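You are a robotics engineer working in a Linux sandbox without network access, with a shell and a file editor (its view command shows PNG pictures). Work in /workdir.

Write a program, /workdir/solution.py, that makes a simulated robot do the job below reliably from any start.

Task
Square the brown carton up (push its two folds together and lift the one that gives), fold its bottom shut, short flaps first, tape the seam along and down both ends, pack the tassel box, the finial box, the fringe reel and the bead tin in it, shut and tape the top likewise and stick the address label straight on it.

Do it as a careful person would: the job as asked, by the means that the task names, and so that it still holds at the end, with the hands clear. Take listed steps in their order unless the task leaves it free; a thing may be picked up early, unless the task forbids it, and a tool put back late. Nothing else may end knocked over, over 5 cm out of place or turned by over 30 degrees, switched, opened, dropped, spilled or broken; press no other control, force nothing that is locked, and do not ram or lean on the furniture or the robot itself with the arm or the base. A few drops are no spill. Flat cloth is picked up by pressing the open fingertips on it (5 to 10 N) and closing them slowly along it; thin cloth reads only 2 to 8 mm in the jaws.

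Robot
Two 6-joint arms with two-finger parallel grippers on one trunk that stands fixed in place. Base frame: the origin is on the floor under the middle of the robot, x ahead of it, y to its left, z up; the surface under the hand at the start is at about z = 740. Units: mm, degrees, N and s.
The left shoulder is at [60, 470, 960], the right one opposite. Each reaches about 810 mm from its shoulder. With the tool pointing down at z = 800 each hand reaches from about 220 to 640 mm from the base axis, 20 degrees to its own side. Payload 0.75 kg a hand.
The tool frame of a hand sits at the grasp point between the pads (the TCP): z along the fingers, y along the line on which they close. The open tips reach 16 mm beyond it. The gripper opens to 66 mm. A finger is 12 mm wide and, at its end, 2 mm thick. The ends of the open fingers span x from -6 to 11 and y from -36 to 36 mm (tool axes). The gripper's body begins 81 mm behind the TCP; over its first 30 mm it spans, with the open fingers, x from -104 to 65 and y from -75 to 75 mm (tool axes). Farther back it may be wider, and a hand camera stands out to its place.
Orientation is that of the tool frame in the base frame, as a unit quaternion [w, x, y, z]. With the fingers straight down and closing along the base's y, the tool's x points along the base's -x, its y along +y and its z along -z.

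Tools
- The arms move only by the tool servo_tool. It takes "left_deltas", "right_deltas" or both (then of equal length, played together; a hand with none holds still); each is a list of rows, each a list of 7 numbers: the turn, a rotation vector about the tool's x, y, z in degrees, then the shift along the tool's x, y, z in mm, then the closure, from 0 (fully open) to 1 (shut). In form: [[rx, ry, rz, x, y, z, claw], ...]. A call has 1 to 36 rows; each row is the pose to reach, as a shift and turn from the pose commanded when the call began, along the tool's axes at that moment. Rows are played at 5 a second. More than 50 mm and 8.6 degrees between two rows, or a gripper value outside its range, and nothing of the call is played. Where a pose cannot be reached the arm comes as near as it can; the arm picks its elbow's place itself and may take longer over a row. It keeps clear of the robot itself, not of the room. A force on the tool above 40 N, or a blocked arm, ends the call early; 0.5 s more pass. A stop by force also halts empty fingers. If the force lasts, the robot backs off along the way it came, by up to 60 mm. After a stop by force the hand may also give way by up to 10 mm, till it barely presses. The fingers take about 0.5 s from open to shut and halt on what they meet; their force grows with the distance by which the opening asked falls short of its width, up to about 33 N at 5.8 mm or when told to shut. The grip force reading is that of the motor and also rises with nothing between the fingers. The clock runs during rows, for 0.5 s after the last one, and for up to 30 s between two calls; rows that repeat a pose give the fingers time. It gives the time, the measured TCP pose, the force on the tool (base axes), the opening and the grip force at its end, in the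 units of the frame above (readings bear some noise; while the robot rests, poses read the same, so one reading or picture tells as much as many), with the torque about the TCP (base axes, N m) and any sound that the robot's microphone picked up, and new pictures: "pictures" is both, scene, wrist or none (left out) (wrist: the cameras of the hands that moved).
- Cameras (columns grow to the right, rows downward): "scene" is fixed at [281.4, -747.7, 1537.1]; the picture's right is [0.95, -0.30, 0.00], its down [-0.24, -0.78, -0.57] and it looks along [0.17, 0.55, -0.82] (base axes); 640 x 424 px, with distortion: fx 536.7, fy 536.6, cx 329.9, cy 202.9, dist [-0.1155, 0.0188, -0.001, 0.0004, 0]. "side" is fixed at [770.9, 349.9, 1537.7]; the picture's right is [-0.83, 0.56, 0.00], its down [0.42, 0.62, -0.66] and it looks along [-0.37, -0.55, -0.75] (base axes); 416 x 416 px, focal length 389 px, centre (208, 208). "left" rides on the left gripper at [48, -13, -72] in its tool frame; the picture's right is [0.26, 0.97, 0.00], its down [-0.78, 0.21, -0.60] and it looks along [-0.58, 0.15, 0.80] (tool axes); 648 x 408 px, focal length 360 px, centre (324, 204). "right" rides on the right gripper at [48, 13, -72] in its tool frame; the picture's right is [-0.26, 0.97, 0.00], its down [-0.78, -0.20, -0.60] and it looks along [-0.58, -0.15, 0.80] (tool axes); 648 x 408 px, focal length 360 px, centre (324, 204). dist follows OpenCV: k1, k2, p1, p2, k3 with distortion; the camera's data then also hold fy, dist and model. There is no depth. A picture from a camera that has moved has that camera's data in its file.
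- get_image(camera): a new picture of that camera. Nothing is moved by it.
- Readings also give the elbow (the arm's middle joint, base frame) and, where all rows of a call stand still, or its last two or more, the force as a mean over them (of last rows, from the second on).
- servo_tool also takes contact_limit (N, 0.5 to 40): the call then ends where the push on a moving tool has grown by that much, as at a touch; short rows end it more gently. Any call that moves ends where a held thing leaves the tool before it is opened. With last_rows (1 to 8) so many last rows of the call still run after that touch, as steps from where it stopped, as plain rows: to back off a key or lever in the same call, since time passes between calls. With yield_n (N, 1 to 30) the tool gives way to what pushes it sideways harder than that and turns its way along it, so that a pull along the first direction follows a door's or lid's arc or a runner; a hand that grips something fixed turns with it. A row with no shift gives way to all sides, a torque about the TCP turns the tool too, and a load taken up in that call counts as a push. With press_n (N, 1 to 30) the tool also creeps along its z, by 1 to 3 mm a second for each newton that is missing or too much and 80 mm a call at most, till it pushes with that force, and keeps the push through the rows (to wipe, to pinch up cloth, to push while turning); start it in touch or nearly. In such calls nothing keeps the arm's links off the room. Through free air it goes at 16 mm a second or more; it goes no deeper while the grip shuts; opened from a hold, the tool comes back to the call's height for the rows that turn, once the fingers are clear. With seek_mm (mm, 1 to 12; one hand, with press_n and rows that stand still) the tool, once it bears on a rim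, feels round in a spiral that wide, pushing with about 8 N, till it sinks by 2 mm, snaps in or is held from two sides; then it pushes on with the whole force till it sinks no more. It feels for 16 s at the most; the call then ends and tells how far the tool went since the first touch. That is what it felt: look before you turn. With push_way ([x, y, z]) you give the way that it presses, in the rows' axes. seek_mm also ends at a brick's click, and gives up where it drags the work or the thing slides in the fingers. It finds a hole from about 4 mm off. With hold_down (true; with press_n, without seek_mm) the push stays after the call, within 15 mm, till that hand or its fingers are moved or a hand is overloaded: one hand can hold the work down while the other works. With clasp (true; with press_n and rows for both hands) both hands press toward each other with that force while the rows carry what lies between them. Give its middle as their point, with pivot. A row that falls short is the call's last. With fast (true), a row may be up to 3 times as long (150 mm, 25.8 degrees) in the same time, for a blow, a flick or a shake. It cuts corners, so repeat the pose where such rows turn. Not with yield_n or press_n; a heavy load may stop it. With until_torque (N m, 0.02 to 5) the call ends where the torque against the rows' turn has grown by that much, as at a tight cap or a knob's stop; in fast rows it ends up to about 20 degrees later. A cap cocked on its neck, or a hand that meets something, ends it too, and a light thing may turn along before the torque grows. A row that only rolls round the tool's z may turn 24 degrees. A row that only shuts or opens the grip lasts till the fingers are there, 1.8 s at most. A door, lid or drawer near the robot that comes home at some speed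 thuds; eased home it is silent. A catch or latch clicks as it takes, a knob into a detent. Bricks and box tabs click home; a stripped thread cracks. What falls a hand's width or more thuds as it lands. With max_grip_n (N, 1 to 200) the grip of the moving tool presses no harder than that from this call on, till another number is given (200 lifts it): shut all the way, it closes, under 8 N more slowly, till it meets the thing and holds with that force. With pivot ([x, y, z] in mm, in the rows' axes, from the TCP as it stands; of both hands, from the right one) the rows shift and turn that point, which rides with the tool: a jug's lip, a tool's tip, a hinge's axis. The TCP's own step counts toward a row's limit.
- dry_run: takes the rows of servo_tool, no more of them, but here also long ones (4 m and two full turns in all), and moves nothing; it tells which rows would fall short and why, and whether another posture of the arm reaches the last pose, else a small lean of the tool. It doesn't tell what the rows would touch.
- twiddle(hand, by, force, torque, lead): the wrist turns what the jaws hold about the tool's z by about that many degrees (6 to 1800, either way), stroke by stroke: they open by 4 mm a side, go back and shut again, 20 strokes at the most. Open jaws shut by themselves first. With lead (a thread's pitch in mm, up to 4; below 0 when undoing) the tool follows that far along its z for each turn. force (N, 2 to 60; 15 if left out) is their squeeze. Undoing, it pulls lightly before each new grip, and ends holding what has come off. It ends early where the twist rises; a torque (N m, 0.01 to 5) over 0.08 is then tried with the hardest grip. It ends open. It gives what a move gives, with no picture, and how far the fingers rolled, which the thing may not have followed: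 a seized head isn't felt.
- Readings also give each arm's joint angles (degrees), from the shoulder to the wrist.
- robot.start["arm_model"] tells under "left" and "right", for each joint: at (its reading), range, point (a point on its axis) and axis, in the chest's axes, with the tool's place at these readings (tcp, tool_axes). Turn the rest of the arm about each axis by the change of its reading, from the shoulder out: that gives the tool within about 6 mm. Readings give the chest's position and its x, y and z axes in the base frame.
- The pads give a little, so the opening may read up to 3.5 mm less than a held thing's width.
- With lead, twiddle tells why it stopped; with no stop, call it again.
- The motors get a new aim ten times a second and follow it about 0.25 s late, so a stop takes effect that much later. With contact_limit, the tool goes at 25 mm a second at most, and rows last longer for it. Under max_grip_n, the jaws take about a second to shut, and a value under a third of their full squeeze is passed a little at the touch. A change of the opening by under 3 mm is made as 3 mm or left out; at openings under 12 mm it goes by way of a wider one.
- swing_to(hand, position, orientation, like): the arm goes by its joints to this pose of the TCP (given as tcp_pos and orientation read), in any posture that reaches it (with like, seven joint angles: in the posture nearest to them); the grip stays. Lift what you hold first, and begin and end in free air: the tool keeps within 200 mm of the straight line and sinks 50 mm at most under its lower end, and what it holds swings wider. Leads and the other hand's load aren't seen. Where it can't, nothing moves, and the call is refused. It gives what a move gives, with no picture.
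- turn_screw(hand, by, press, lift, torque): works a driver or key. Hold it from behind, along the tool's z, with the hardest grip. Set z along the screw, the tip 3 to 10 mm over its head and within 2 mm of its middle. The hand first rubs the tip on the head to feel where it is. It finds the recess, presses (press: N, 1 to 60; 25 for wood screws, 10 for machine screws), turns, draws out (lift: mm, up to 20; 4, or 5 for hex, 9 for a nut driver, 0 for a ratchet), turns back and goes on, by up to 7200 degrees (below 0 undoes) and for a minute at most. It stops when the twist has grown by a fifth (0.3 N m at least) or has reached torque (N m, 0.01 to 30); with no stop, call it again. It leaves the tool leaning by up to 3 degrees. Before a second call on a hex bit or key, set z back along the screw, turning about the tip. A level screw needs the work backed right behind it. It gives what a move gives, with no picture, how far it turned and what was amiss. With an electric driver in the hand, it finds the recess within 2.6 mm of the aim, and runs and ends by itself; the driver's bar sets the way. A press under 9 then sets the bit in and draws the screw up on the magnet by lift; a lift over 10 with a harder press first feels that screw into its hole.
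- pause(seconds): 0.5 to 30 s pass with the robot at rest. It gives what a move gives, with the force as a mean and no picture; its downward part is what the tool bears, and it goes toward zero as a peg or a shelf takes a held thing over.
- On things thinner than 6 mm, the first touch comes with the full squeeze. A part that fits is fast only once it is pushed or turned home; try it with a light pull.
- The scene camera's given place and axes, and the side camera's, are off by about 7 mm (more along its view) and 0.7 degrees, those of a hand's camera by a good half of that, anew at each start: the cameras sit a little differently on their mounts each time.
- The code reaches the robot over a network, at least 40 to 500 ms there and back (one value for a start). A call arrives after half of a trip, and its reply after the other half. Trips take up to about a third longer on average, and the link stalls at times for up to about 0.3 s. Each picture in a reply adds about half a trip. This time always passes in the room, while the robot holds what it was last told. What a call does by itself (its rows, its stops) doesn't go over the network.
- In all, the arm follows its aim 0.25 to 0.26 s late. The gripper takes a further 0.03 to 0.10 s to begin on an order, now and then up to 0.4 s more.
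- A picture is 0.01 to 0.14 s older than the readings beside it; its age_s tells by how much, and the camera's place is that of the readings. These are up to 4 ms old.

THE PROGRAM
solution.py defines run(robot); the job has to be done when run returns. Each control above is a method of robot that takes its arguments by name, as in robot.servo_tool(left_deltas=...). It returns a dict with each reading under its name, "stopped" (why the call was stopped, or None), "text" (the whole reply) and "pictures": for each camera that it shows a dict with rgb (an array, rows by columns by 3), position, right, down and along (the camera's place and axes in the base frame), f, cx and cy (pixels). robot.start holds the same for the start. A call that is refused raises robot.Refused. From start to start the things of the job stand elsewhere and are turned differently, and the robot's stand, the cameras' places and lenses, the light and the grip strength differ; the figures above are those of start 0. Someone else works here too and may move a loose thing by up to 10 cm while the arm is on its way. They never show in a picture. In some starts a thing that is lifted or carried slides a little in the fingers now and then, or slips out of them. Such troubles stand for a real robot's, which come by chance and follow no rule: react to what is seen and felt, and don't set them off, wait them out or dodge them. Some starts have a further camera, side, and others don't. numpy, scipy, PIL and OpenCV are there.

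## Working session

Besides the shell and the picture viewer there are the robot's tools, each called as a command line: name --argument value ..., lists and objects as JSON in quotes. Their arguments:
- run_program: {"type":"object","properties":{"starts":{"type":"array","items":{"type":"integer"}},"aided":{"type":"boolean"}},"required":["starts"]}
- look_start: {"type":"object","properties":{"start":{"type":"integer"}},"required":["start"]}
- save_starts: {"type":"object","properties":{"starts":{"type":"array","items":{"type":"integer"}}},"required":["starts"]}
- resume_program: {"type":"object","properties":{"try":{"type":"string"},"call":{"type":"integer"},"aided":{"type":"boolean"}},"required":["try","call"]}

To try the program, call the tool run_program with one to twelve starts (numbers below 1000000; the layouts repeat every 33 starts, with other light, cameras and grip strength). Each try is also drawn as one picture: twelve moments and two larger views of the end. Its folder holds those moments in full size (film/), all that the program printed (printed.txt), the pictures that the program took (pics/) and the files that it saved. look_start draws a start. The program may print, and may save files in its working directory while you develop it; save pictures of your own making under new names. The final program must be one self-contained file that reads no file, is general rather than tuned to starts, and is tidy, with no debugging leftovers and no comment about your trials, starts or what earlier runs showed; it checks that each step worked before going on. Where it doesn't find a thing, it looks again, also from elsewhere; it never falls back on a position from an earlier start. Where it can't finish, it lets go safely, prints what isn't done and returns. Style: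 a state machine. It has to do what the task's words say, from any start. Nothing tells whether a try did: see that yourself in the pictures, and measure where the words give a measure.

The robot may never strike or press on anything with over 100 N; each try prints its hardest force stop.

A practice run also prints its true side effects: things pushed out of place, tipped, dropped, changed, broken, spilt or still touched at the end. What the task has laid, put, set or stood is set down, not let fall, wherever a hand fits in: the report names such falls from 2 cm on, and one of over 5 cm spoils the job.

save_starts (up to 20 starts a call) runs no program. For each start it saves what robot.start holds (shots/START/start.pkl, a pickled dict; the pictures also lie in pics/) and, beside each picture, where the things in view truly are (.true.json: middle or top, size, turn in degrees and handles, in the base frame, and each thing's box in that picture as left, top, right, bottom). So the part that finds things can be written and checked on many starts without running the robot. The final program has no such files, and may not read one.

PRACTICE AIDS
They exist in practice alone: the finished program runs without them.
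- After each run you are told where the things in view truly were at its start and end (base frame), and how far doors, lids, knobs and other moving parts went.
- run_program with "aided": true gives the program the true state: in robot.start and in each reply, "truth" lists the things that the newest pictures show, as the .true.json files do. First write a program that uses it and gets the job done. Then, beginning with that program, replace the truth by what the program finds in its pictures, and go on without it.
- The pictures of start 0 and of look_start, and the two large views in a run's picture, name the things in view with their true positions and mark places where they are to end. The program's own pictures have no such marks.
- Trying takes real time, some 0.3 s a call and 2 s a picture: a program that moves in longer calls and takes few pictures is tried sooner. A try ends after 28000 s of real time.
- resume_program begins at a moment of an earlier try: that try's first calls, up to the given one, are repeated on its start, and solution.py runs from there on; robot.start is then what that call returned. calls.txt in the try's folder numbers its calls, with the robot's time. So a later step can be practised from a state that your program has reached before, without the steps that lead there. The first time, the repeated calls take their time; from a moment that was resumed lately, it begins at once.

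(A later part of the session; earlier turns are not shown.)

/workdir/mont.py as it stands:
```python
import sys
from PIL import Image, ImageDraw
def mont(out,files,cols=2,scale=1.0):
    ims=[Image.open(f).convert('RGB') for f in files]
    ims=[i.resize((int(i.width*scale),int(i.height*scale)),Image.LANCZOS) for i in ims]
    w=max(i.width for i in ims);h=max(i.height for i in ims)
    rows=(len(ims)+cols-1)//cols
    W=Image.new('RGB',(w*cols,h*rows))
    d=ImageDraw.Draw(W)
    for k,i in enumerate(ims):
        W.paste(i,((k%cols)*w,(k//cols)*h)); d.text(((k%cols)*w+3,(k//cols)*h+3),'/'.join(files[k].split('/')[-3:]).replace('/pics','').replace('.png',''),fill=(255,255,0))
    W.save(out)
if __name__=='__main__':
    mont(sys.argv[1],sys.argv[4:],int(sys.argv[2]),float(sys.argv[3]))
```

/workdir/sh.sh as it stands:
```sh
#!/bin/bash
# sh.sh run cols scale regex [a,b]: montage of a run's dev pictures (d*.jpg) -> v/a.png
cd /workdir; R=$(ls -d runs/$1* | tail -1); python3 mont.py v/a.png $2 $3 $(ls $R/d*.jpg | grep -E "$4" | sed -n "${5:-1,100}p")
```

resume_program --try "007_start18" --call 16 --aided true

```text
start 18: the program crashed; ended at 61 s after 22 calls; force stops 0; side effects: order right is still touched; order back is still touched; order left is still touched; order left bottom is still touched; order label is still touched; picture: runs/008_start18/film.png
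truly, at the start (base frame, mm): brown carton middle [435.0, -115.0, 742.0], turned -90.0 degrees; tassel box middle [305.0, 103.0, 755.0], turned 164.0 degrees; brown carton inside top [390.0, -115.0, 828.0], turned -90.0 degrees; finial box middle [437.0, 223.0, 757.0], turned -154.0 degrees; fringe reel middle [431.0, 52.0, 759.0], turned 13.0 degrees; bead tin middle [343.0, 252.0, 757.0], turned -142.0 degrees; address label middle [540.0, 130.0, 815.0], turned -90.0 degrees; brown carton front bottom flap middle [341.0, -115.0, 742.0], turned to 0.0 degrees (shut 90.0, open 0.0); brown carton left wall middle [435.0, -80.0, 749.0], turned to 2.0 degrees (shut 90.0, open 0.0); brown carton left bottom flap middle [345.0, -80.0, 749.0], turned to 0.0 degrees (shut 90.0, open 0.0); brown carton back wall middle [435.0, -285.0, 752.0], turned to 178.0 degrees (shut 90.0, open 0.0); brown carton back bottom flap middle [341.0, -285.0, 752.0], turned to 0.0 degrees (shut 90.0, open 0.0); brown carton left top flap middle [525.0, -80.0, 749.0], turned to 0.0 degrees (shut 90.0, open 0.0); brown carton front top flap middle [529.0, -115.0, 742.0], turned to 0.0 degrees (shut 90.0, open 0.0); brown carton back top flap middle [529.0, -285.0, 752.0], turned to 0.0 degrees (shut 90.0, open 0.0); label feeder middle [566.0, 130.0, 777.0], turned -90.0 degrees
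truly, at the end (base frame, mm): brown carton middle [452.0, -59.0, 742.0], turned -91.0 degrees; tassel box middle [300.0, 361.0, 755.0], turned -180.0 degrees; finial box middle [437.0, 223.0, 757.0], turned -154.0 degrees; fringe reel middle [416.0, 369.0, 759.0], turned 60.0 degrees; bead tin middle [343.0, 252.0, 757.0], turned -142.0 degrees; address label middle [547.0, 130.0, 824.0], turned -90.0 degrees; brown carton left wall middle [453.0, 37.0, 825.0], turned to 72.3 degrees (shut 90.0, open 0.0); brown carton left bottom flap middle [363.0, 37.0, 825.0], turned to 0.6 degrees (shut 90.0, open 0.0); brown carton right wall middle [450.0, -207.0, 824.0], turned to 72.3 degrees (shut 90.0, open 0.0); brown carton right top flap middle [540.0, -208.0, 824.0], turned to -0.0 degrees (shut 90.0, open 0.0); brown carton left top flap middle [543.0, 36.0, 825.0], turned to 0.0 degrees (shut 90.0, open 0.0); brown carton back wall middle [451.0, -111.0, 907.0], turned to 107.7 degrees (shut 90.0, open 0.0); label feeder middle [566.0, 130.0, 777.0], turned -90.0 degrees; brown carton back top flap middle [545.0, -112.0, 907.0], turned to 0.0 degrees (shut 90.0, open 0.0); brown carton right bottom flap middle [360.0, -206.0, 824.0], turned to -0.0 degrees (shut 90.0, open 0.0); brown carton front bottom flap middle [358.0, -58.0, 742.0], turned to 0.0 degrees (shut 90.0, open 0.0)
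truly, parts that move: brown carton front bottom flap turns from 90 (shut) to 0 (open) degrees: 0 at the start, 0 to 0 on the way, 0 at the end; brown carton left wall turns from 90 (shut) to 0 (open) degrees: 2 at the start, 2 to 72.4 on the way, 72.3 at the end; brown carton left bottom flap turns from 90 (shut) to 0 (open) degrees: 0 at the start, 0 to 0.6 on the way, 0.6 at the end; brown carton back wall turns from 90 (shut) to 0 (open) degrees: 178 at the start, 107.6 to 178 on the way, 107.7 at the end; brown carton back bottom flap turns from 90 (shut) to 0 (open) degrees: 0 at the start, 0 to 0 on the way, 0 at the end; brown carton left top flap turns from 90 (shut) to 0 (open) degrees: 0 at the start, 0 to 0 on the way, 0 at the end; brown carton front top flap turns from 90 (shut) to 0 (open) degrees: 0 at the start, 0 to 0 on the way, 0 at the end; brown carton back top flap turns from 90 (shut) to 0 (open) degrees: 0 at the start, 0 to 0 on the way, 0 at the end
F [ 7.  -4.  -4.2] gap 66.0 j [  -2   33  115   52   44 -133]
[29] push F [437.0, -67.0, 742.0] -90.0 0 in [392.0, -67.0, 828.0] -90.0 bt=0 bw=178 fb=0 lb=0 lt=0 lw=2 rb=-0 rt=-0 rw=2
[30]  r tip [ 438.5 -358.4  773. ] err [  2.4 -11.7  -3.1] [-0.7  0.1 -1.1] F [ 5.8 -5.9 -7. ] gap 66.0 j [  -1   29  116   49   46 -128]
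[31] 12 F [437.0, -67.0, 749.0] -90.0 3 in [392.0, -61.0, 835.0] -90.0 bt=0 bw=178 fb=0 lb=0 lt=0 lw=2 rb=-0 rt=-0 rw=2
== checkpoint 31 
[32]  r tip [ 443.4 -351.9  819.8] err [  7.  -23.1  -3.1] [-1.  -0.4 -1.9] F [ -2.2 -11.4  -5.7] gap 66.0 j [   0   22  115   45   50 -120]
[33] 30 F [437.0, -65.0, 762.0] -90.0 10 in [393.0, -50.0, 848.0] -90.0 bt=0 bw=178 fb=0 lb=0 lt=0 lw=2 rb=-0 rt=-0 rw=2
== checkpoint 33 
[34]  r tip [ 442.8 -283.3  883.3] err [  6.4 -13.2   1.8] [-0.6 -0.8 -1.1] F [-2.  -7.8 -0.6] gap 66.0 j [  10   15  111   42   53 -104]
[35] 60 F [445.0, -63.0, 742.0] -90.0 0 in [400.0, -63.0, 828.0] -90.0 bw=125 fb=0 lb=1 lt=0 lw=55 rb=-0 rt=-0 rw=55
== checkpoint 35 
[36]  r tip [ 467.3 -238.6  907.6] err [ 30.1 -48.3   4.8] [-1.1 -1.9 -4.7] F [ -7.  -27.6  12.2] gap 65.8 j [ 17  16 104  39  51 -91]
[37] 90 F [448.0, -63.0, 742.0] -90.0 0 in [403.0, -63.0, 828.0] -90.0 bt=0 bw=108 lb=1 lt=0 lw=72 rb=-0 rt=-0 rw=72
== checkpoint 37 
   ! 38 servo_tool ['stopped in row 3 (right hand): the arm was blocked (hand on something outside); the commanded pose is now the measured one']
Traceback (most recent call last):
  File "solution.py", line 409, in run
    r.go(R,*[tip_at((X,yh-160*np.cos(np.radians(t))+3,743+160*np.sin(np.radians(t))),RR) for t in np.linspace(th0,th1,8)[1:]]); d.show(['right']); d.pic('side',tag=str(th1)); d.save()
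    ~~~~^^^^^^^^^^^^^^^^^^^^^^^^^^^^^^^^^^^^^^^^^^^^^^^^^^^^^^^^^^^^^^^^^^^^^^^^^^^^^^^^^^^^^^^^^^^^^^^^^^^^^^^^^^^^^^^^^^^^^^
  File "solution.py", line 325, in go
    return self.move(*({arm.name: way if isinstance(way, Way) else Way(way)} for way in ways), **options)
           ~~~~~~~~~^^^^^^^^^^^^^^^^^^^^^^^^^^^^^^^^^^^^^^^^^^^^^^^^^^^^^^^^^^^^^^^^^^^^^^^^^^^^^^^^^^^^^
  File "solution.py", line 320, in move
    raise Trouble(reply["stopped"])
<run_path>.Trouble: stopped in row 3 (right hand): the arm was blocked (hand on something outside); the commanded pose is now the measured one
```

```bash
cd /workdir; head -16 runs/008*/printed.txt | cut -c1-170; ./sh.sh 008 4 1.1 . 2,9
```

```text
[18]  r tip [ 435.3 -420.3  745.1] err [ 0.3 -0.3  0.1] [-0.2 -0.1  0. ] F [2.1 1.  3.7] gap 66.0 j [   2   28  116   16   35 -100]
[20] pushed F [436.0, -73.0, 742.0] -90.0 0 in [391.0, -73.0, 829.0] -90.0 bb=0 bt=0 bw=178 fb=0 ft=0 lb=0 lw=2
[22] 770 l tip [419.6  59.4 770.9] err [-1.4 -2.6  0.9] [-0.  -0.  -0.4] F [ 2.7 -2.2  3.2] gap 65.6 j [ 41  41  86  32  41 -71]
[22] 770 r tip [ 435.4 -377.9  768.9] err [-0.6  0.2 -1. ] [-0.3  0.   0.1] F [-7.9  1.1  4.2] gap 66.0 j [  -4   30  116   48   48 -131]
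[23] 750 l tip [419.2  60.  750.6] err [-1.8 -2.   0.6] [-0.  -0.1 -0.3] F [-1.4  0.7  3.5] gap 65.6 j [ 41  43  86  33  39 -73]
[23] 750 r tip [ 435.4 -377.9  750.5] err [-0.6  0.1  0.6] [-0.1  0.   0.3] F [-6.8  0.7  5.4] gap 66.0 j [  -4   33  115   50   46 -134]
[24] 747 l tip [418.9  60.2 748.1] err [-2.1 -1.8  1.1] [ 0.   0.  -0.3] F [-2.9  1.4  3. ] gap 65.6 j [ 41  44  86  33  39 -74]
[24] 747 r tip [ 435.5 -377.8  747. ] err [-0.5  0.2  0. ] [-0.1  0.2  0. ] F [-5.5  0.5  4.8] gap 66.0 j [  -4   33  115   50   46 -134]
[25] 744 l tip [417.7  61.  744.4] err [-3.2 -1.1  0.4] [ 0.2  0.3 -0.3] F [-5.9  4.6  4.5] gap 65.6 j [ 41  44  86  33  39 -74]
[25] 744 r tip [ 435.7 -377.7  746.2] err [-0.3  0.2  2.2] [0.1 0.1 0. ] F [-9.  -0.9 12. ] gap 66.0 j [  -4   34  115   50   46 -135]
== checkpoint 26 
[27]  l tip [423.3  49.7 749.1] err [2.2 1.7 2.1] [ 0.1 -0.   0.3] F [-9.1 10.9  4.3] gap 65.6 j [ 42  45  83  32  40 -70]
[27]  r tip [ 438.  -359.8  746.6] err [ 2.  -3.7 -0.4] [-0.3 -0.1 -0.3] F [ 7.  -4.  -4.2] gap 66.0 j [  -2   33  115   52   44 -133]
[29] push F [437.0, -67.0, 742.0] -90.0 0 in [392.0, -67.0, 828.0] -90.0 bt=0 bw=178 fb=0 lb=0 lt=0 lw=2 rb=-0 rt=-0 rw=2
[30]  r tip [ 438.5 -358.4  773. ] err [  2.4 -11.7  -3.1] [-0.7  0.1 -1.1] F [ 5.8 -5.9 -7. ] gap 66.0 j [  -1   29  116   49   46 -128]
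[31] 12 F [437.0, -67.0, 749.0] -90.0 3 in [392.0, -61.0, 835.0] -90.0 bt=0 bw=178 fb=0 lb=0 lt=0 lw=2 rb=-0 rt=-0 rw=2
```

View /workdir/v/a.png

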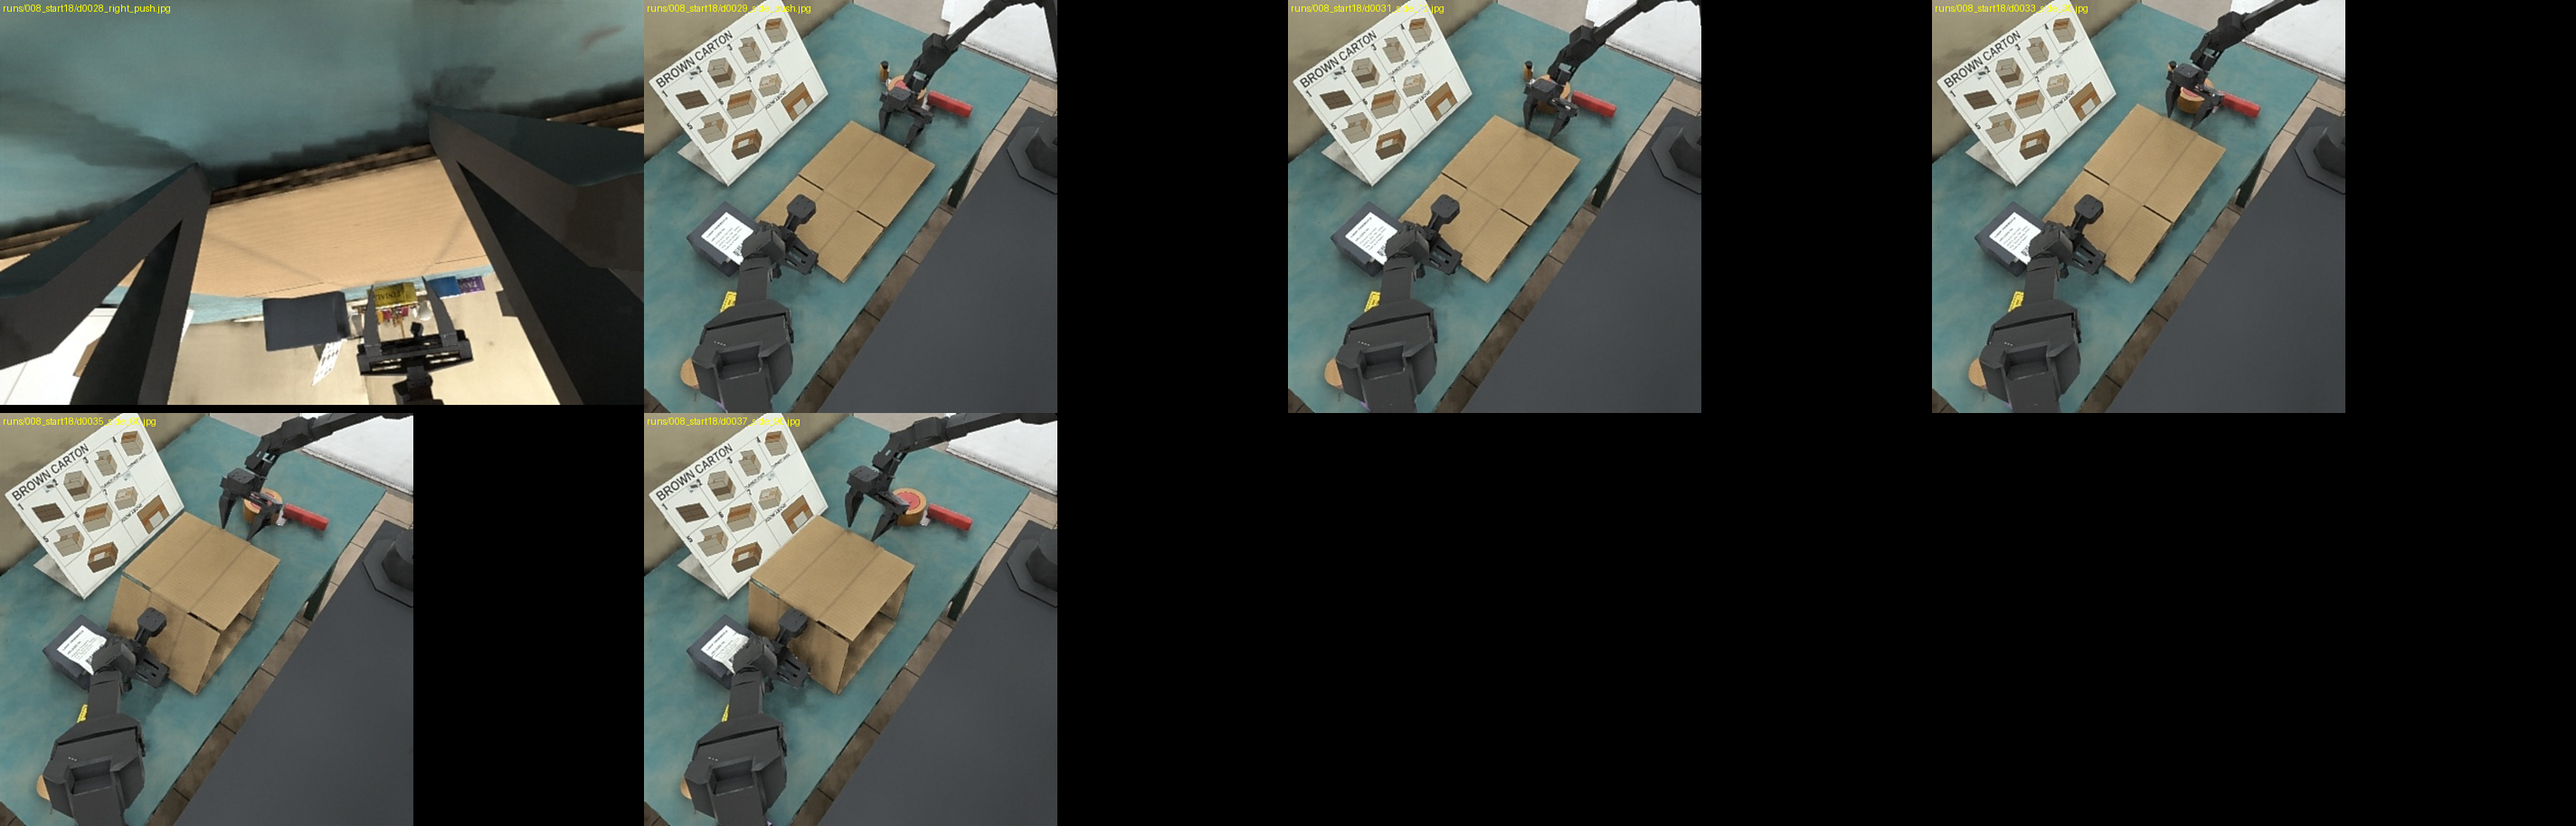

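```bash
cd /workdir && ls && cat src/10_geometry.py && cat src/20_arms.py
```

```text
__pycache__
dev
lib
mk.sh
mont.py
pics
runs
sh.sh
shots
solution.py
src
start0
truth.py
v
import numpy as np
import cv2
from scipy.ndimage import map_coordinates
from scipy.optimize import least_squares
from scipy.spatial.transform import Rotation

# ---------------------------------------------------------------- geometry

TABLE = 740.0
HANDS = ("left", "right")
UP = np.array([0.0, 0.0, 1.0])


def vec(*values):
    return np.array(values, float)


def unit(v):
    return np.asarray(v, float) / np.linalg.norm(v)


def wrap(angle, period=360.0):
    return (angle + period / 2) % period - period / 2


def cos_sin(angle):
    return np.cos(np.radians(angle)), np.sin(np.radians(angle))


def heading(angle):
    return vec(*cos_sin(angle), 0)


def azimuth(v):
    return np.degrees(np.arctan2(v[1], v[0]))


def rot_x(angle):
    c, s = cos_sin(angle)
    return np.array([[1, 0, 0], [0, c, -s], [0, s, c]])


def rot_y(angle):
    c, s = cos_sin(angle)
    return np.array([[c, 0, s], [0, 1, 0], [-s, 0, c]])


def rot_z(angle):
    c, s = cos_sin(angle)
    return np.array([[c, -s, 0], [s, c, 0], [0, 0, 1]])


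def turn(rotvec):
    return cv2.Rodrigues(np.radians(np.asarray(rotvec, float)))[0]


def rotvec_of(matrix):
    return np.degrees(Rotation.from_matrix(matrix).as_rotvec())


def from_quaternion(q):
    return Rotation.from_quat([q[1], q[2], q[3], q[0]]).as_matrix()


def to_quaternion(matrix):
    x, y, z, w = Rotation.from_matrix(matrix).as_quat()
    return [float(w), float(x), float(y), float(z)]


def axes_zy(z, y):
    """Axes with the given z, and y as near to the given one as it can be."""
    z = unit(z)
    y = unit(np.asarray(y, float) - z * np.dot(y, z))
    return np.column_stack([np.cross(y, z), y, z])


def aim(towards, lean, roll=0.0):
    """Tool axes: fingers down, leaning towards an azimuth, then rolled."""
    return rot_z(towards) @ rot_y(180 - lean) @ rot_z(roll)


class Pose:
    """A place and axes; poses chain with @ and map points by being called."""

    def __init__(self, p, R=None):
        self.p = np.array(p, float)
        self.R = np.eye(3) if R is None else R

    def __matmul__(self, other):
        return Pose(self.p + self.R @ other.p, self.R @ other.R)

    def __call__(self, points):
        return np.asarray(points, float) @ self.R.T + self.p

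    def inverse(self):
        return Pose(-self.R.T @ self.p, self.R.T)

    def shifted(self, by):
        return Pose(self.p + by, self.R)

    def blend(self, other, t):
        return Pose(self.p + t * (other.p - self.p), self.R @ turn(t * rotvec_of(self.R.T @ other.R)))

    def apart(self, other):
        return np.linalg.norm(other.p - self.p), np.linalg.norm(rotvec_of(self.R.T @ other.R))

    @property
    def yaw(self):
        return azimuth(self.R[:, 0])


class Trouble(Exception):
    """A step did not work."""
# ---------------------------------------------------------------- arms

UPPER_ARM = vec(60, 0, 300)
FOREARM = 300.0
HAND_LENGTH = 199.7
TIP = 16.0
OPENING = 66.0
JOINT_LOW = vec(-175, -104, 11.3, -175, -105, -175)
JOINT_HIGH = vec(175, 70, 178, 175, 126, 175)
GIVE = vec(0.3, 0.162, 0.165, 0.9, 0.62, 2.6)  # degrees that a joint yields to one N m
DRAG = vec(0.22, 0.55, 0.40, 0.11, 0.07, 0.27)  # degrees that it trails by its friction


class Way:
    """A waypoint of one hand; what is left out stays, except the push, which ends."""

    def __init__(self, pose=None, gap=None, push=(0, 0, 0)):
        self.pose, self.gap, self.push = pose, gap, vec(*push)


def tip_at(point, axes):
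    """The TCP pose that has the fingertips at a point."""
    return Pose(vec(*point) - TIP * axes[:, 2], axes)


class Arm:
    """One arm: its kinematics, the errors of its readings and what it was last told."""

    def __init__(self, name):
        self.name = name
        self.side = 1 if name == "right" else -1
        self.shoulder = vec(60, -470 * self.side, 960)
        self.errors = np.zeros(15)  # joint zeros, base shift, camera shift, camera turn
        self.read = self.sent = self.goal = None
        self.gap = self.gap_goal = OPENING
        self.force = np.zeros(3)
        self.push = np.zeros(3)
        self.trail = np.zeros(6)
        self.load = (0.0, np.zeros(3))  # weight in N and its place in the tool's axes

    def chain(self, q):
        """Joint axes, points on them and the TCP pose of the ideal arm."""
        s = self.side
        base = rot_z(s * q[0])
        elbow = self.shoulder + base @ rot_y(q[1]) @ UPPER_ARM
        fore = base @ rot_y(q[1] + q[2])
        wrist = elbow + FOREARM * fore[:, 2]
        rolled = fore @ rot_z(s * q[3])
        tool = rolled @ rot_y(q[4]) @ rot_z(s * q[5])
        axes = np.array([s * UP, base[:, 1], base[:, 1], s * fore[:, 2], rolled[:, 1], s * tool[:, 2]])
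        points = np.array([self.shoulder, self.shoulder, elbow, wrist, wrist, wrist])
        return axes, points, Pose(wrist + HAND_LENGTH * tool[:, 2], tool)

    def forward(self, q):
        return self.chain(q)[2]

    def inverse(self, pose, near=None):
        """Joint angles of the ideal arm; beyond its reach, those of the stretched arm."""
        s = self.side
        w = pose.p - HAND_LENGTH * pose.R[:, 2] - self.shoulder
        upper = np.linalg.norm(UPPER_ARM)
        kink = np.degrees(np.arctan2(UPPER_ARM[0], UPPER_ARM[2]))
        c = (w @ w - upper ** 2 - FOREARM ** 2) / (2 * upper * FOREARM)
        bend = np.arccos(np.clip(c, -1, 1))
        lift = np.arctan2(np.hypot(w[0], w[1]), w[2])
        lift -= np.arctan2(FOREARM * np.sin(bend), upper + FOREARM * np.cos(bend))
        yaw, q2, q3 = azimuth(w), np.degrees(lift) - kink, np.degrees(bend) + kink
        m = (rot_z(yaw) @ rot_y(q2 + q3)).T @ pose.R
        q4, q6 = azimuth(m[:, 2]), azimuth((-m[2, 0], m[2, 1]))
        q5 = np.degrees(np.arccos(np.clip(m[2, 2], -1, 1)))
        both = [vec(s * yaw, q2, q3, s * q4, q5, s * q6),
                vec(s * yaw, q2, q3, s * wrap(q4 + 180), -q5, s * wrap(q6 + 180))]
        if near is None:
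            return min(both, key=lambda q: abs(q[3]))
        for q in both:
            q[[3, 5]] = near[[3, 5]] + wrap(q[[3, 5]] - near[[3, 5]])
        return min(both, key=lambda q: np.abs(q - near).sum())

    def true_pose(self, q, errors=None):
        errors = self.errors if errors is None else errors
        return self.forward(q + errors[:6]).shifted(errors[6:9])

    def joints_for(self, pose, near=None):
        """The joint readings at which the tool truly has this pose."""
        zeros = self.errors[:6]
        return self.inverse(pose.shifted(-self.errors[6:9]), None if near is None else near + zeros) - zeros

    def room(self, pose, near=None):
        """Degrees left to the nearest joint limit at this pose; not over 0 if out of reach."""
        q = self.joints_for(pose, near)
        return min((q + self.errors[:6] - JOINT_LOW).min(), (q - JOINT_LOW).min(), (JOINT_HIGH - q).min())

    @property
    def pose(self):
        return self.true_pose(self.read)

    @property
    def aimed(self):
        return self.true_pose(self.goal)

    def command_for(self, q, trail, push):
        """The pose to ask for, so that the soft joints come to q and press with the push."""
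        axes, points, tool = self.chain(q)
        shoulder, elbow, wrist = points[1:4]
        loads = [(1, -7.85 * UP, shoulder + 0.65 * (elbow - shoulder)),
                 (2, -3.14 * UP, elbow + 0.35 * (wrist - elbow)),
                 (3, -3.92 * UP, elbow + 0.85 * (wrist - elbow)),
                 (4, -1.08 * UP, wrist + 45 * tool.R[:, 2]),
                 (5, -5.40 * UP, wrist + tool.R @ vec(-12, 0, 105)),
                 (5, -self.load[0] * UP, tool(self.load[1])),
                 (5, -push, tool((0, 0, TIP)))]
        torque = np.zeros(6)
        for last, force, place in loads:
            torque[:last + 1] += np.sum(np.cross(place - points, force) * axes, axis=1)[:last + 1] / 1000
        return self.forward(q - GIVE * torque + DRAG * trail)


class Robot:
    """Moves the hands along true poses in the base frame."""

    def __init__(self, link):
        self.link = link
        self.arms = {name: Arm(name) for name in HANDS}
        self.left, self.right = self.arms["left"], self.arms["right"]
        self.note(link.start)
        for arm in self.arms.values():
            arm.goal = arm.read

    def note(self, reply):
        for name, arm in self.arms.items():
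            if name + "_tcp_pos" in reply:
                pose = Pose(reply[name + "_tcp_pos"], from_quaternion(reply[name + "_orientation"]))
                joints = np.delete(vec(*reply[name + "_joint angles"]), 2)
                arm.read, arm.read_pose = joints, pose
                arm.gap, arm.force = reply[name + "_finger_gap"], vec(*reply[name + "_ft_force"])
        return reply

    def swing(self, arm, q):
        """Goes by the joints through free air; also settles what the commanded pose is."""
        pose = arm.command_for(q, np.zeros(6), np.zeros(3))
        try:
            reply = self.link.swing_to(hand=arm.name, position=pose.p.tolist(), orientation=to_quaternion(pose.R),
                                       like=np.insert(q, 2, 0).tolist())
        except self.link.Refused as why:
            raise Trouble(f"the {arm.name} arm cannot swing: {why}")
        self.note(reply)
        arm.sent, arm.goal, arm.trail, arm.push = pose, q, np.zeros(6), np.zeros(3)
        if reply["stopped"]:
            arm.sent, arm.goal = arm.read_pose, arm.read
            raise Trouble(reply["stopped"])

    def plan(self, legs, speed, spin):
        """Rows of (joints, gap, push) for each hand that the legs name."""
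        arms = [arm for arm in self.arms.values() if any(arm.name in leg for leg in legs)]
        now = {arm.name: (arm.goal, arm.gap_goal, arm.push) for arm in arms}
        rows = []
        for leg in legs:
            count, ends = leg.get("rows", 1), {}
            for arm in arms:
                q, gap, push = now[arm.name]
                way = leg.get(arm.name, Way(push=push))
                start = arm.true_pose(q)
                target = start if way.pose is None else way.pose
                by_joints = not isinstance(target, Pose)
                if by_joints:
                    track = [arm.true_pose(q + t * (target - q)) for t in np.linspace(0, 1, 9)]
                    shift, angle = 8 * np.max([a.apart(b) for a, b in zip(track, track[1:])], axis=0)
                else:
                    shift, angle = start.apart(target)
                count = max(count, 5 * shift / leg.get("speed", speed), 5 * angle / leg.get("spin", spin))
                ends[arm.name] = (start, target, by_joints, gap if way.gap is None else way.gap, way.push)
            count = int(np.ceil(count - 1e-6))
            begin = dict(now)
            for t in np.arange(1, count + 1) / count:
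                for arm in arms:
                    start, target, by_joints, gap, push = ends[arm.name]
                    q0, gap0, push0 = begin[arm.name]
                    q = q0 + t * (target - q0) if by_joints else arm.joints_for(start.blend(target, t), now[arm.name][0])
                    if (q < JOINT_LOW - 4).any() or (q > JOINT_HIGH + 2).any():
                        raise Trouble(f"the {arm.name} arm cannot reach {np.round(arm.true_pose(q).p)}")
                    now[arm.name] = (q, gap0 + t * (gap - gap0), push0 + t * (push - push0))
                rows.append(dict(now))
        return arms, rows

    def move(self, *legs, speed=150.0, spin=35.0, may_stop=False, **options):
        """Plays legs of the form {hand: Way}; a Way holds a pose or joint angles."""
        arms, rows = self.plan(legs, speed, spin)
        for first in range(0, len(rows), 36):
            deltas = {}
            for arm in arms:
                origin = arm.sent.inverse()
                deltas[arm.name + "_deltas"] = lines = []
                for q, gap, push in (row[arm.name] for row in rows[first:first + 36]):
                    arm.trail = np.clip(arm.trail + (q - arm.goal) / (0.5 * DRAG), -1, 1)
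                    arm.goal, arm.gap_goal, arm.push = q, gap, push
                    arm.sent = arm.command_for(q, arm.trail, push)
                    step = origin @ arm.sent
                    lines.append([*rotvec_of(step.R).tolist(), *step.p.tolist(),
                                  float(np.clip(1 - gap / OPENING, 0, 1))])
            reply = self.note(self.link.servo_tool(**deltas, **options))
            if reply["stopped"]:
                for arm in arms:
                    arm.sent, arm.goal, arm.push = arm.read_pose, arm.read, np.zeros(3)
                if not may_stop:
                    raise Trouble(reply["stopped"])
                break
        return reply

    def go(self, arm, *ways, **options):
        return self.move(*({arm.name: way if isinstance(way, Way) else Way(way)} for way in ways), **options)

    def set_gap(self, arm, gap, rows=3, **options):
        return self.move({arm.name: Way(gap=gap, push=arm.push)}, {"rows": rows}, **options)
```

```bash
cd /workdir && cat dev/dev.py && cat dev/e1.py && cat mk.sh sh.sh && cat truth.py && ls runs
```

```text
# ---------------------------------------------------------------- dev helpers
import pickle, os, json
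np.set_printoptions(precision=1,suppress=True,linewidth=200)
class Spy:
    "counts calls, keeps truth"
    def __init__(s,r): s.r=r; s.start=r.start; s.Refused=r.Refused; s.n=0; s.truth={}; s.fresh=set(); s.see(r.start); s.log=[]
    def see(s,r):
        if r.get('pictures'): s.fresh|={t['name'] for t in r.get('truth',[])}
        for t in r.get('truth',[]): s.truth[t['name']]=t
    def __getattr__(s,k):
        def f(**kw):
            s.n+=1; r=getattr(s.r,k)(**kw); s.see(r); s.last=r
            ex=[l for l in r['text'].split('\n') if not l.startswith(('time','left_','right_','chest','right joints','left joints','stops so far','taken'))]
            if ex: print('   !',s.n,k,[e[:170] for e in ex])
            return r
        return f
class Dev:
    def __init__(s,robot,state=None,cal=None):
        s.spy=Spy(robot); s.mem={}
        if state:
            import glob
            st=pickle.load(open(glob.glob(f'/workdir/runs/{state[0]:03d}_*/st{state[1]}.pkl')[0],'rb')); s.spy.n=state[1]; s.spy.truth={**st['truth'],**s.spy.truth}; s.mem=st['mem']
            s.r=Robot.__new__(Robot); s.r.link=s.spy; s.r.arms={h:Arm(h) for h in HANDS}; s.r.left,s.r.right=s.r.arms['left'],s.r.arms['right']
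            for h in HANDS: s.r.arms[h].__dict__.update(unpack(st['arms'][h]))
            s.mem=unpack(s.mem)
        else:
            s.r=Robot(s.spy)
            if cal is not None:
                C=json.load(open('/workdir/dev/cal.json'))[str(cal)]
                for h in HANDS: s.r.arms[h].errors=vec(*C[h])
            for a in s.r.arms.values(): s.r.swing(a,a.read)
    @property
    def T(s): return s.spy.truth
    def save(s,tag=''):
        pickle.dump({'arms':{h:pack(a.__dict__) for h,a in s.r.arms.items()},'truth':s.spy.truth,'mem':pack(s.mem)},open(f'st{s.spy.n}.pkl','wb')); print('== checkpoint',s.spy.n,tag)
    def show(s,hs=HANDS,tag=''):
        for h in hs:
            a=s.r.arms[h]; print(f'[{s.spy.n}] {tag} {h[0]} tip',a.pose((0,0,TIP)),'err',a.pose.p-a.aimed.p,rotvec_of(a.pose.R@a.aimed.R.T),'F',a.force,'gap',a.gap,'j',a.read.round().astype(int))
    def pic(s,*cams,tag=None):
        out=[]
        for c in cams:
            p=s.spy.get_image(camera=c)['pictures'][c]; out.append(p)
            cv2.imwrite(f'd{s.spy.n:04d}_{c}_{tag or ""}.jpg',p['rgb'][:,:,::-1],[1,95])
        if tag is not None: s.carton(tag)
        return out
    def carton(s,tag=''):
        T=s.T; fr=s.spy.fresh; c=T.get('brown carton',{}); i=T.get('brown carton inside',{})
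        o=' '.join(''.join(w[0] for w in n[13:].replace(' flap','').split())+f"={t['now']:.0f}" for n,t in sorted(T.items()) if 'now' in t and n in fr and n.startswith('brown'))
        print(f'[{s.spy.n}] {tag} F',*((c.get('centre'),c.get('yaw'),c.get('tilt')) if 'brown carton' in fr else '?'),'in',i.get('top'),i.get('yaw'),o); s.spy.fresh=set()
def pack(x):
    if isinstance(x,dict): return {k:pack(v) for k,v in x.items()}
    if isinstance(x,(list,tuple)): return type(x)(pack(v) for v in x)
    if type(x).__module__==Pose.__module__ and hasattr(x,'__dict__') and not callable(getattr(x,'__func__',None)): return {'__cls':type(x).__name__,'d':pack(x.__dict__)}
    return x
def unpack(x):
    if isinstance(x,dict):
        if '__cls' in x:
            o=globals()[x['__cls']].__new__(globals()[x['__cls']]); o.__dict__.update(unpack(x['d'])); return o
        return {k:unpack(v) for k,v in x.items()}
    if isinstance(x,(list,tuple)): return type(x)(unpack(v) for v in x)
    return x
def run(robot):
    d=Dev(robot,state=(7,16)); r=d.r; L,R=r.left,r.right
    X=435; yl=5; yh=-235
    R0=aim(90,10)
    r.go(R,Way(R.joints_for(tip_at((X,yh-185,860),R0))),tip_at((X,yh-185,760),R0)); r.go(R,tip_at((X,yh-185,745),R0),speed=40); d.show(['right'])
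    r.go(R,tip_at((X,yh-130,745),R0),speed=60); d.pic('side',tag='pushed')
    c=vec(*d.T['brown carton']['centre']); X=c[0]; yl=c[1]+120; yh=c[1]-120
    RL=aim(-90,25); RR=aim(90,35)
    def both(l,rr,**k): r.move({'left':Way(tip_at(l,RL),**k),'right':Way(tip_at(rr,RR))},speed=60)
    r.move({'left':Way(L.joints_for(tip_at((X-15,yl+15,860),RL)))})
    for z in (770,750,747,744):
        both((X-15,yl+15,z),(X,yh-185,z)); d.show(tag=str(z))
    both((X-15,yl+15,747),(X,yh-185,747)); d.save()
    both((X-15,yl+1,747),(X,yh-163,747)); d.show(); d.pic('right','side',tag='push')
    for th0,th1 in ((2,12),(12,30),(30,60),(60,90),(90,110)):
        r.go(R,*[tip_at((X,yh-160*np.cos(np.radians(t))+3,743+160*np.sin(np.radians(t))),RR) for t in np.linspace(th0,th1,8)[1:]]); d.show(['right']); d.pic('side',tag=str(th1)); d.save()
    r.go(R,R.aimed.shifted(vec(0,-200,30)),speed=75); d.pic('scene','side',tag='off')
    d.spy.pause(seconds=10); d.pic('side',tag='later')
#!/bin/bash
# mk.sh file... : solution.py = core sources + dev helpers + the experiment file(s)
cd /workdir; for f in src/[1-8]*.py dev/dev.py "$@"; do cat $f; echo; echo; done > solution.py; python3 -m py_compile solution.py
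#!/bin/bash
# sh.sh run cols scale regex [a,b]: montage of a run's dev pictures (d*.jpg) -> v/a.png
cd /workdir; R=$(ls -d runs/$1* | tail -1); python3 mont.py v/a.png $2 $3 $(ls $R/d*.jpg | grep -E "$4" | sed -n "${5:-1,100}p")
import json,glob,pickle,sys
def things(s):
    T={}
    for f in glob.glob(f'/workdir/shots/{s}/pics/*.true.json'):
        for t in json.load(open(f))['things']: T.setdefault(t['name'],t)
    return T
if __name__=='__main__':
    for s in range(33):
        T=things(s)
        if not T: continue
        st=pickle.load(open(f'shots/{s}/start.pkl','rb'))
        print(s,list(st['pictures']),st['chest position'],st['chest axes'][0],st['left_tcp_pos'],st['right_tcp_pos'])
        for n,t in T.items():
            if 'flap' in n or 'wall' in n: continue
            print('   ',n,t.get('centre',t.get('top')),t.get('size'),t.get('yaw'),t.get('tilt'),t.get('foot_top_z'),t.get('handles',''))
003_start0
004_start0
005_start18
006_start1
006_start18
007_start18
008_start18
```

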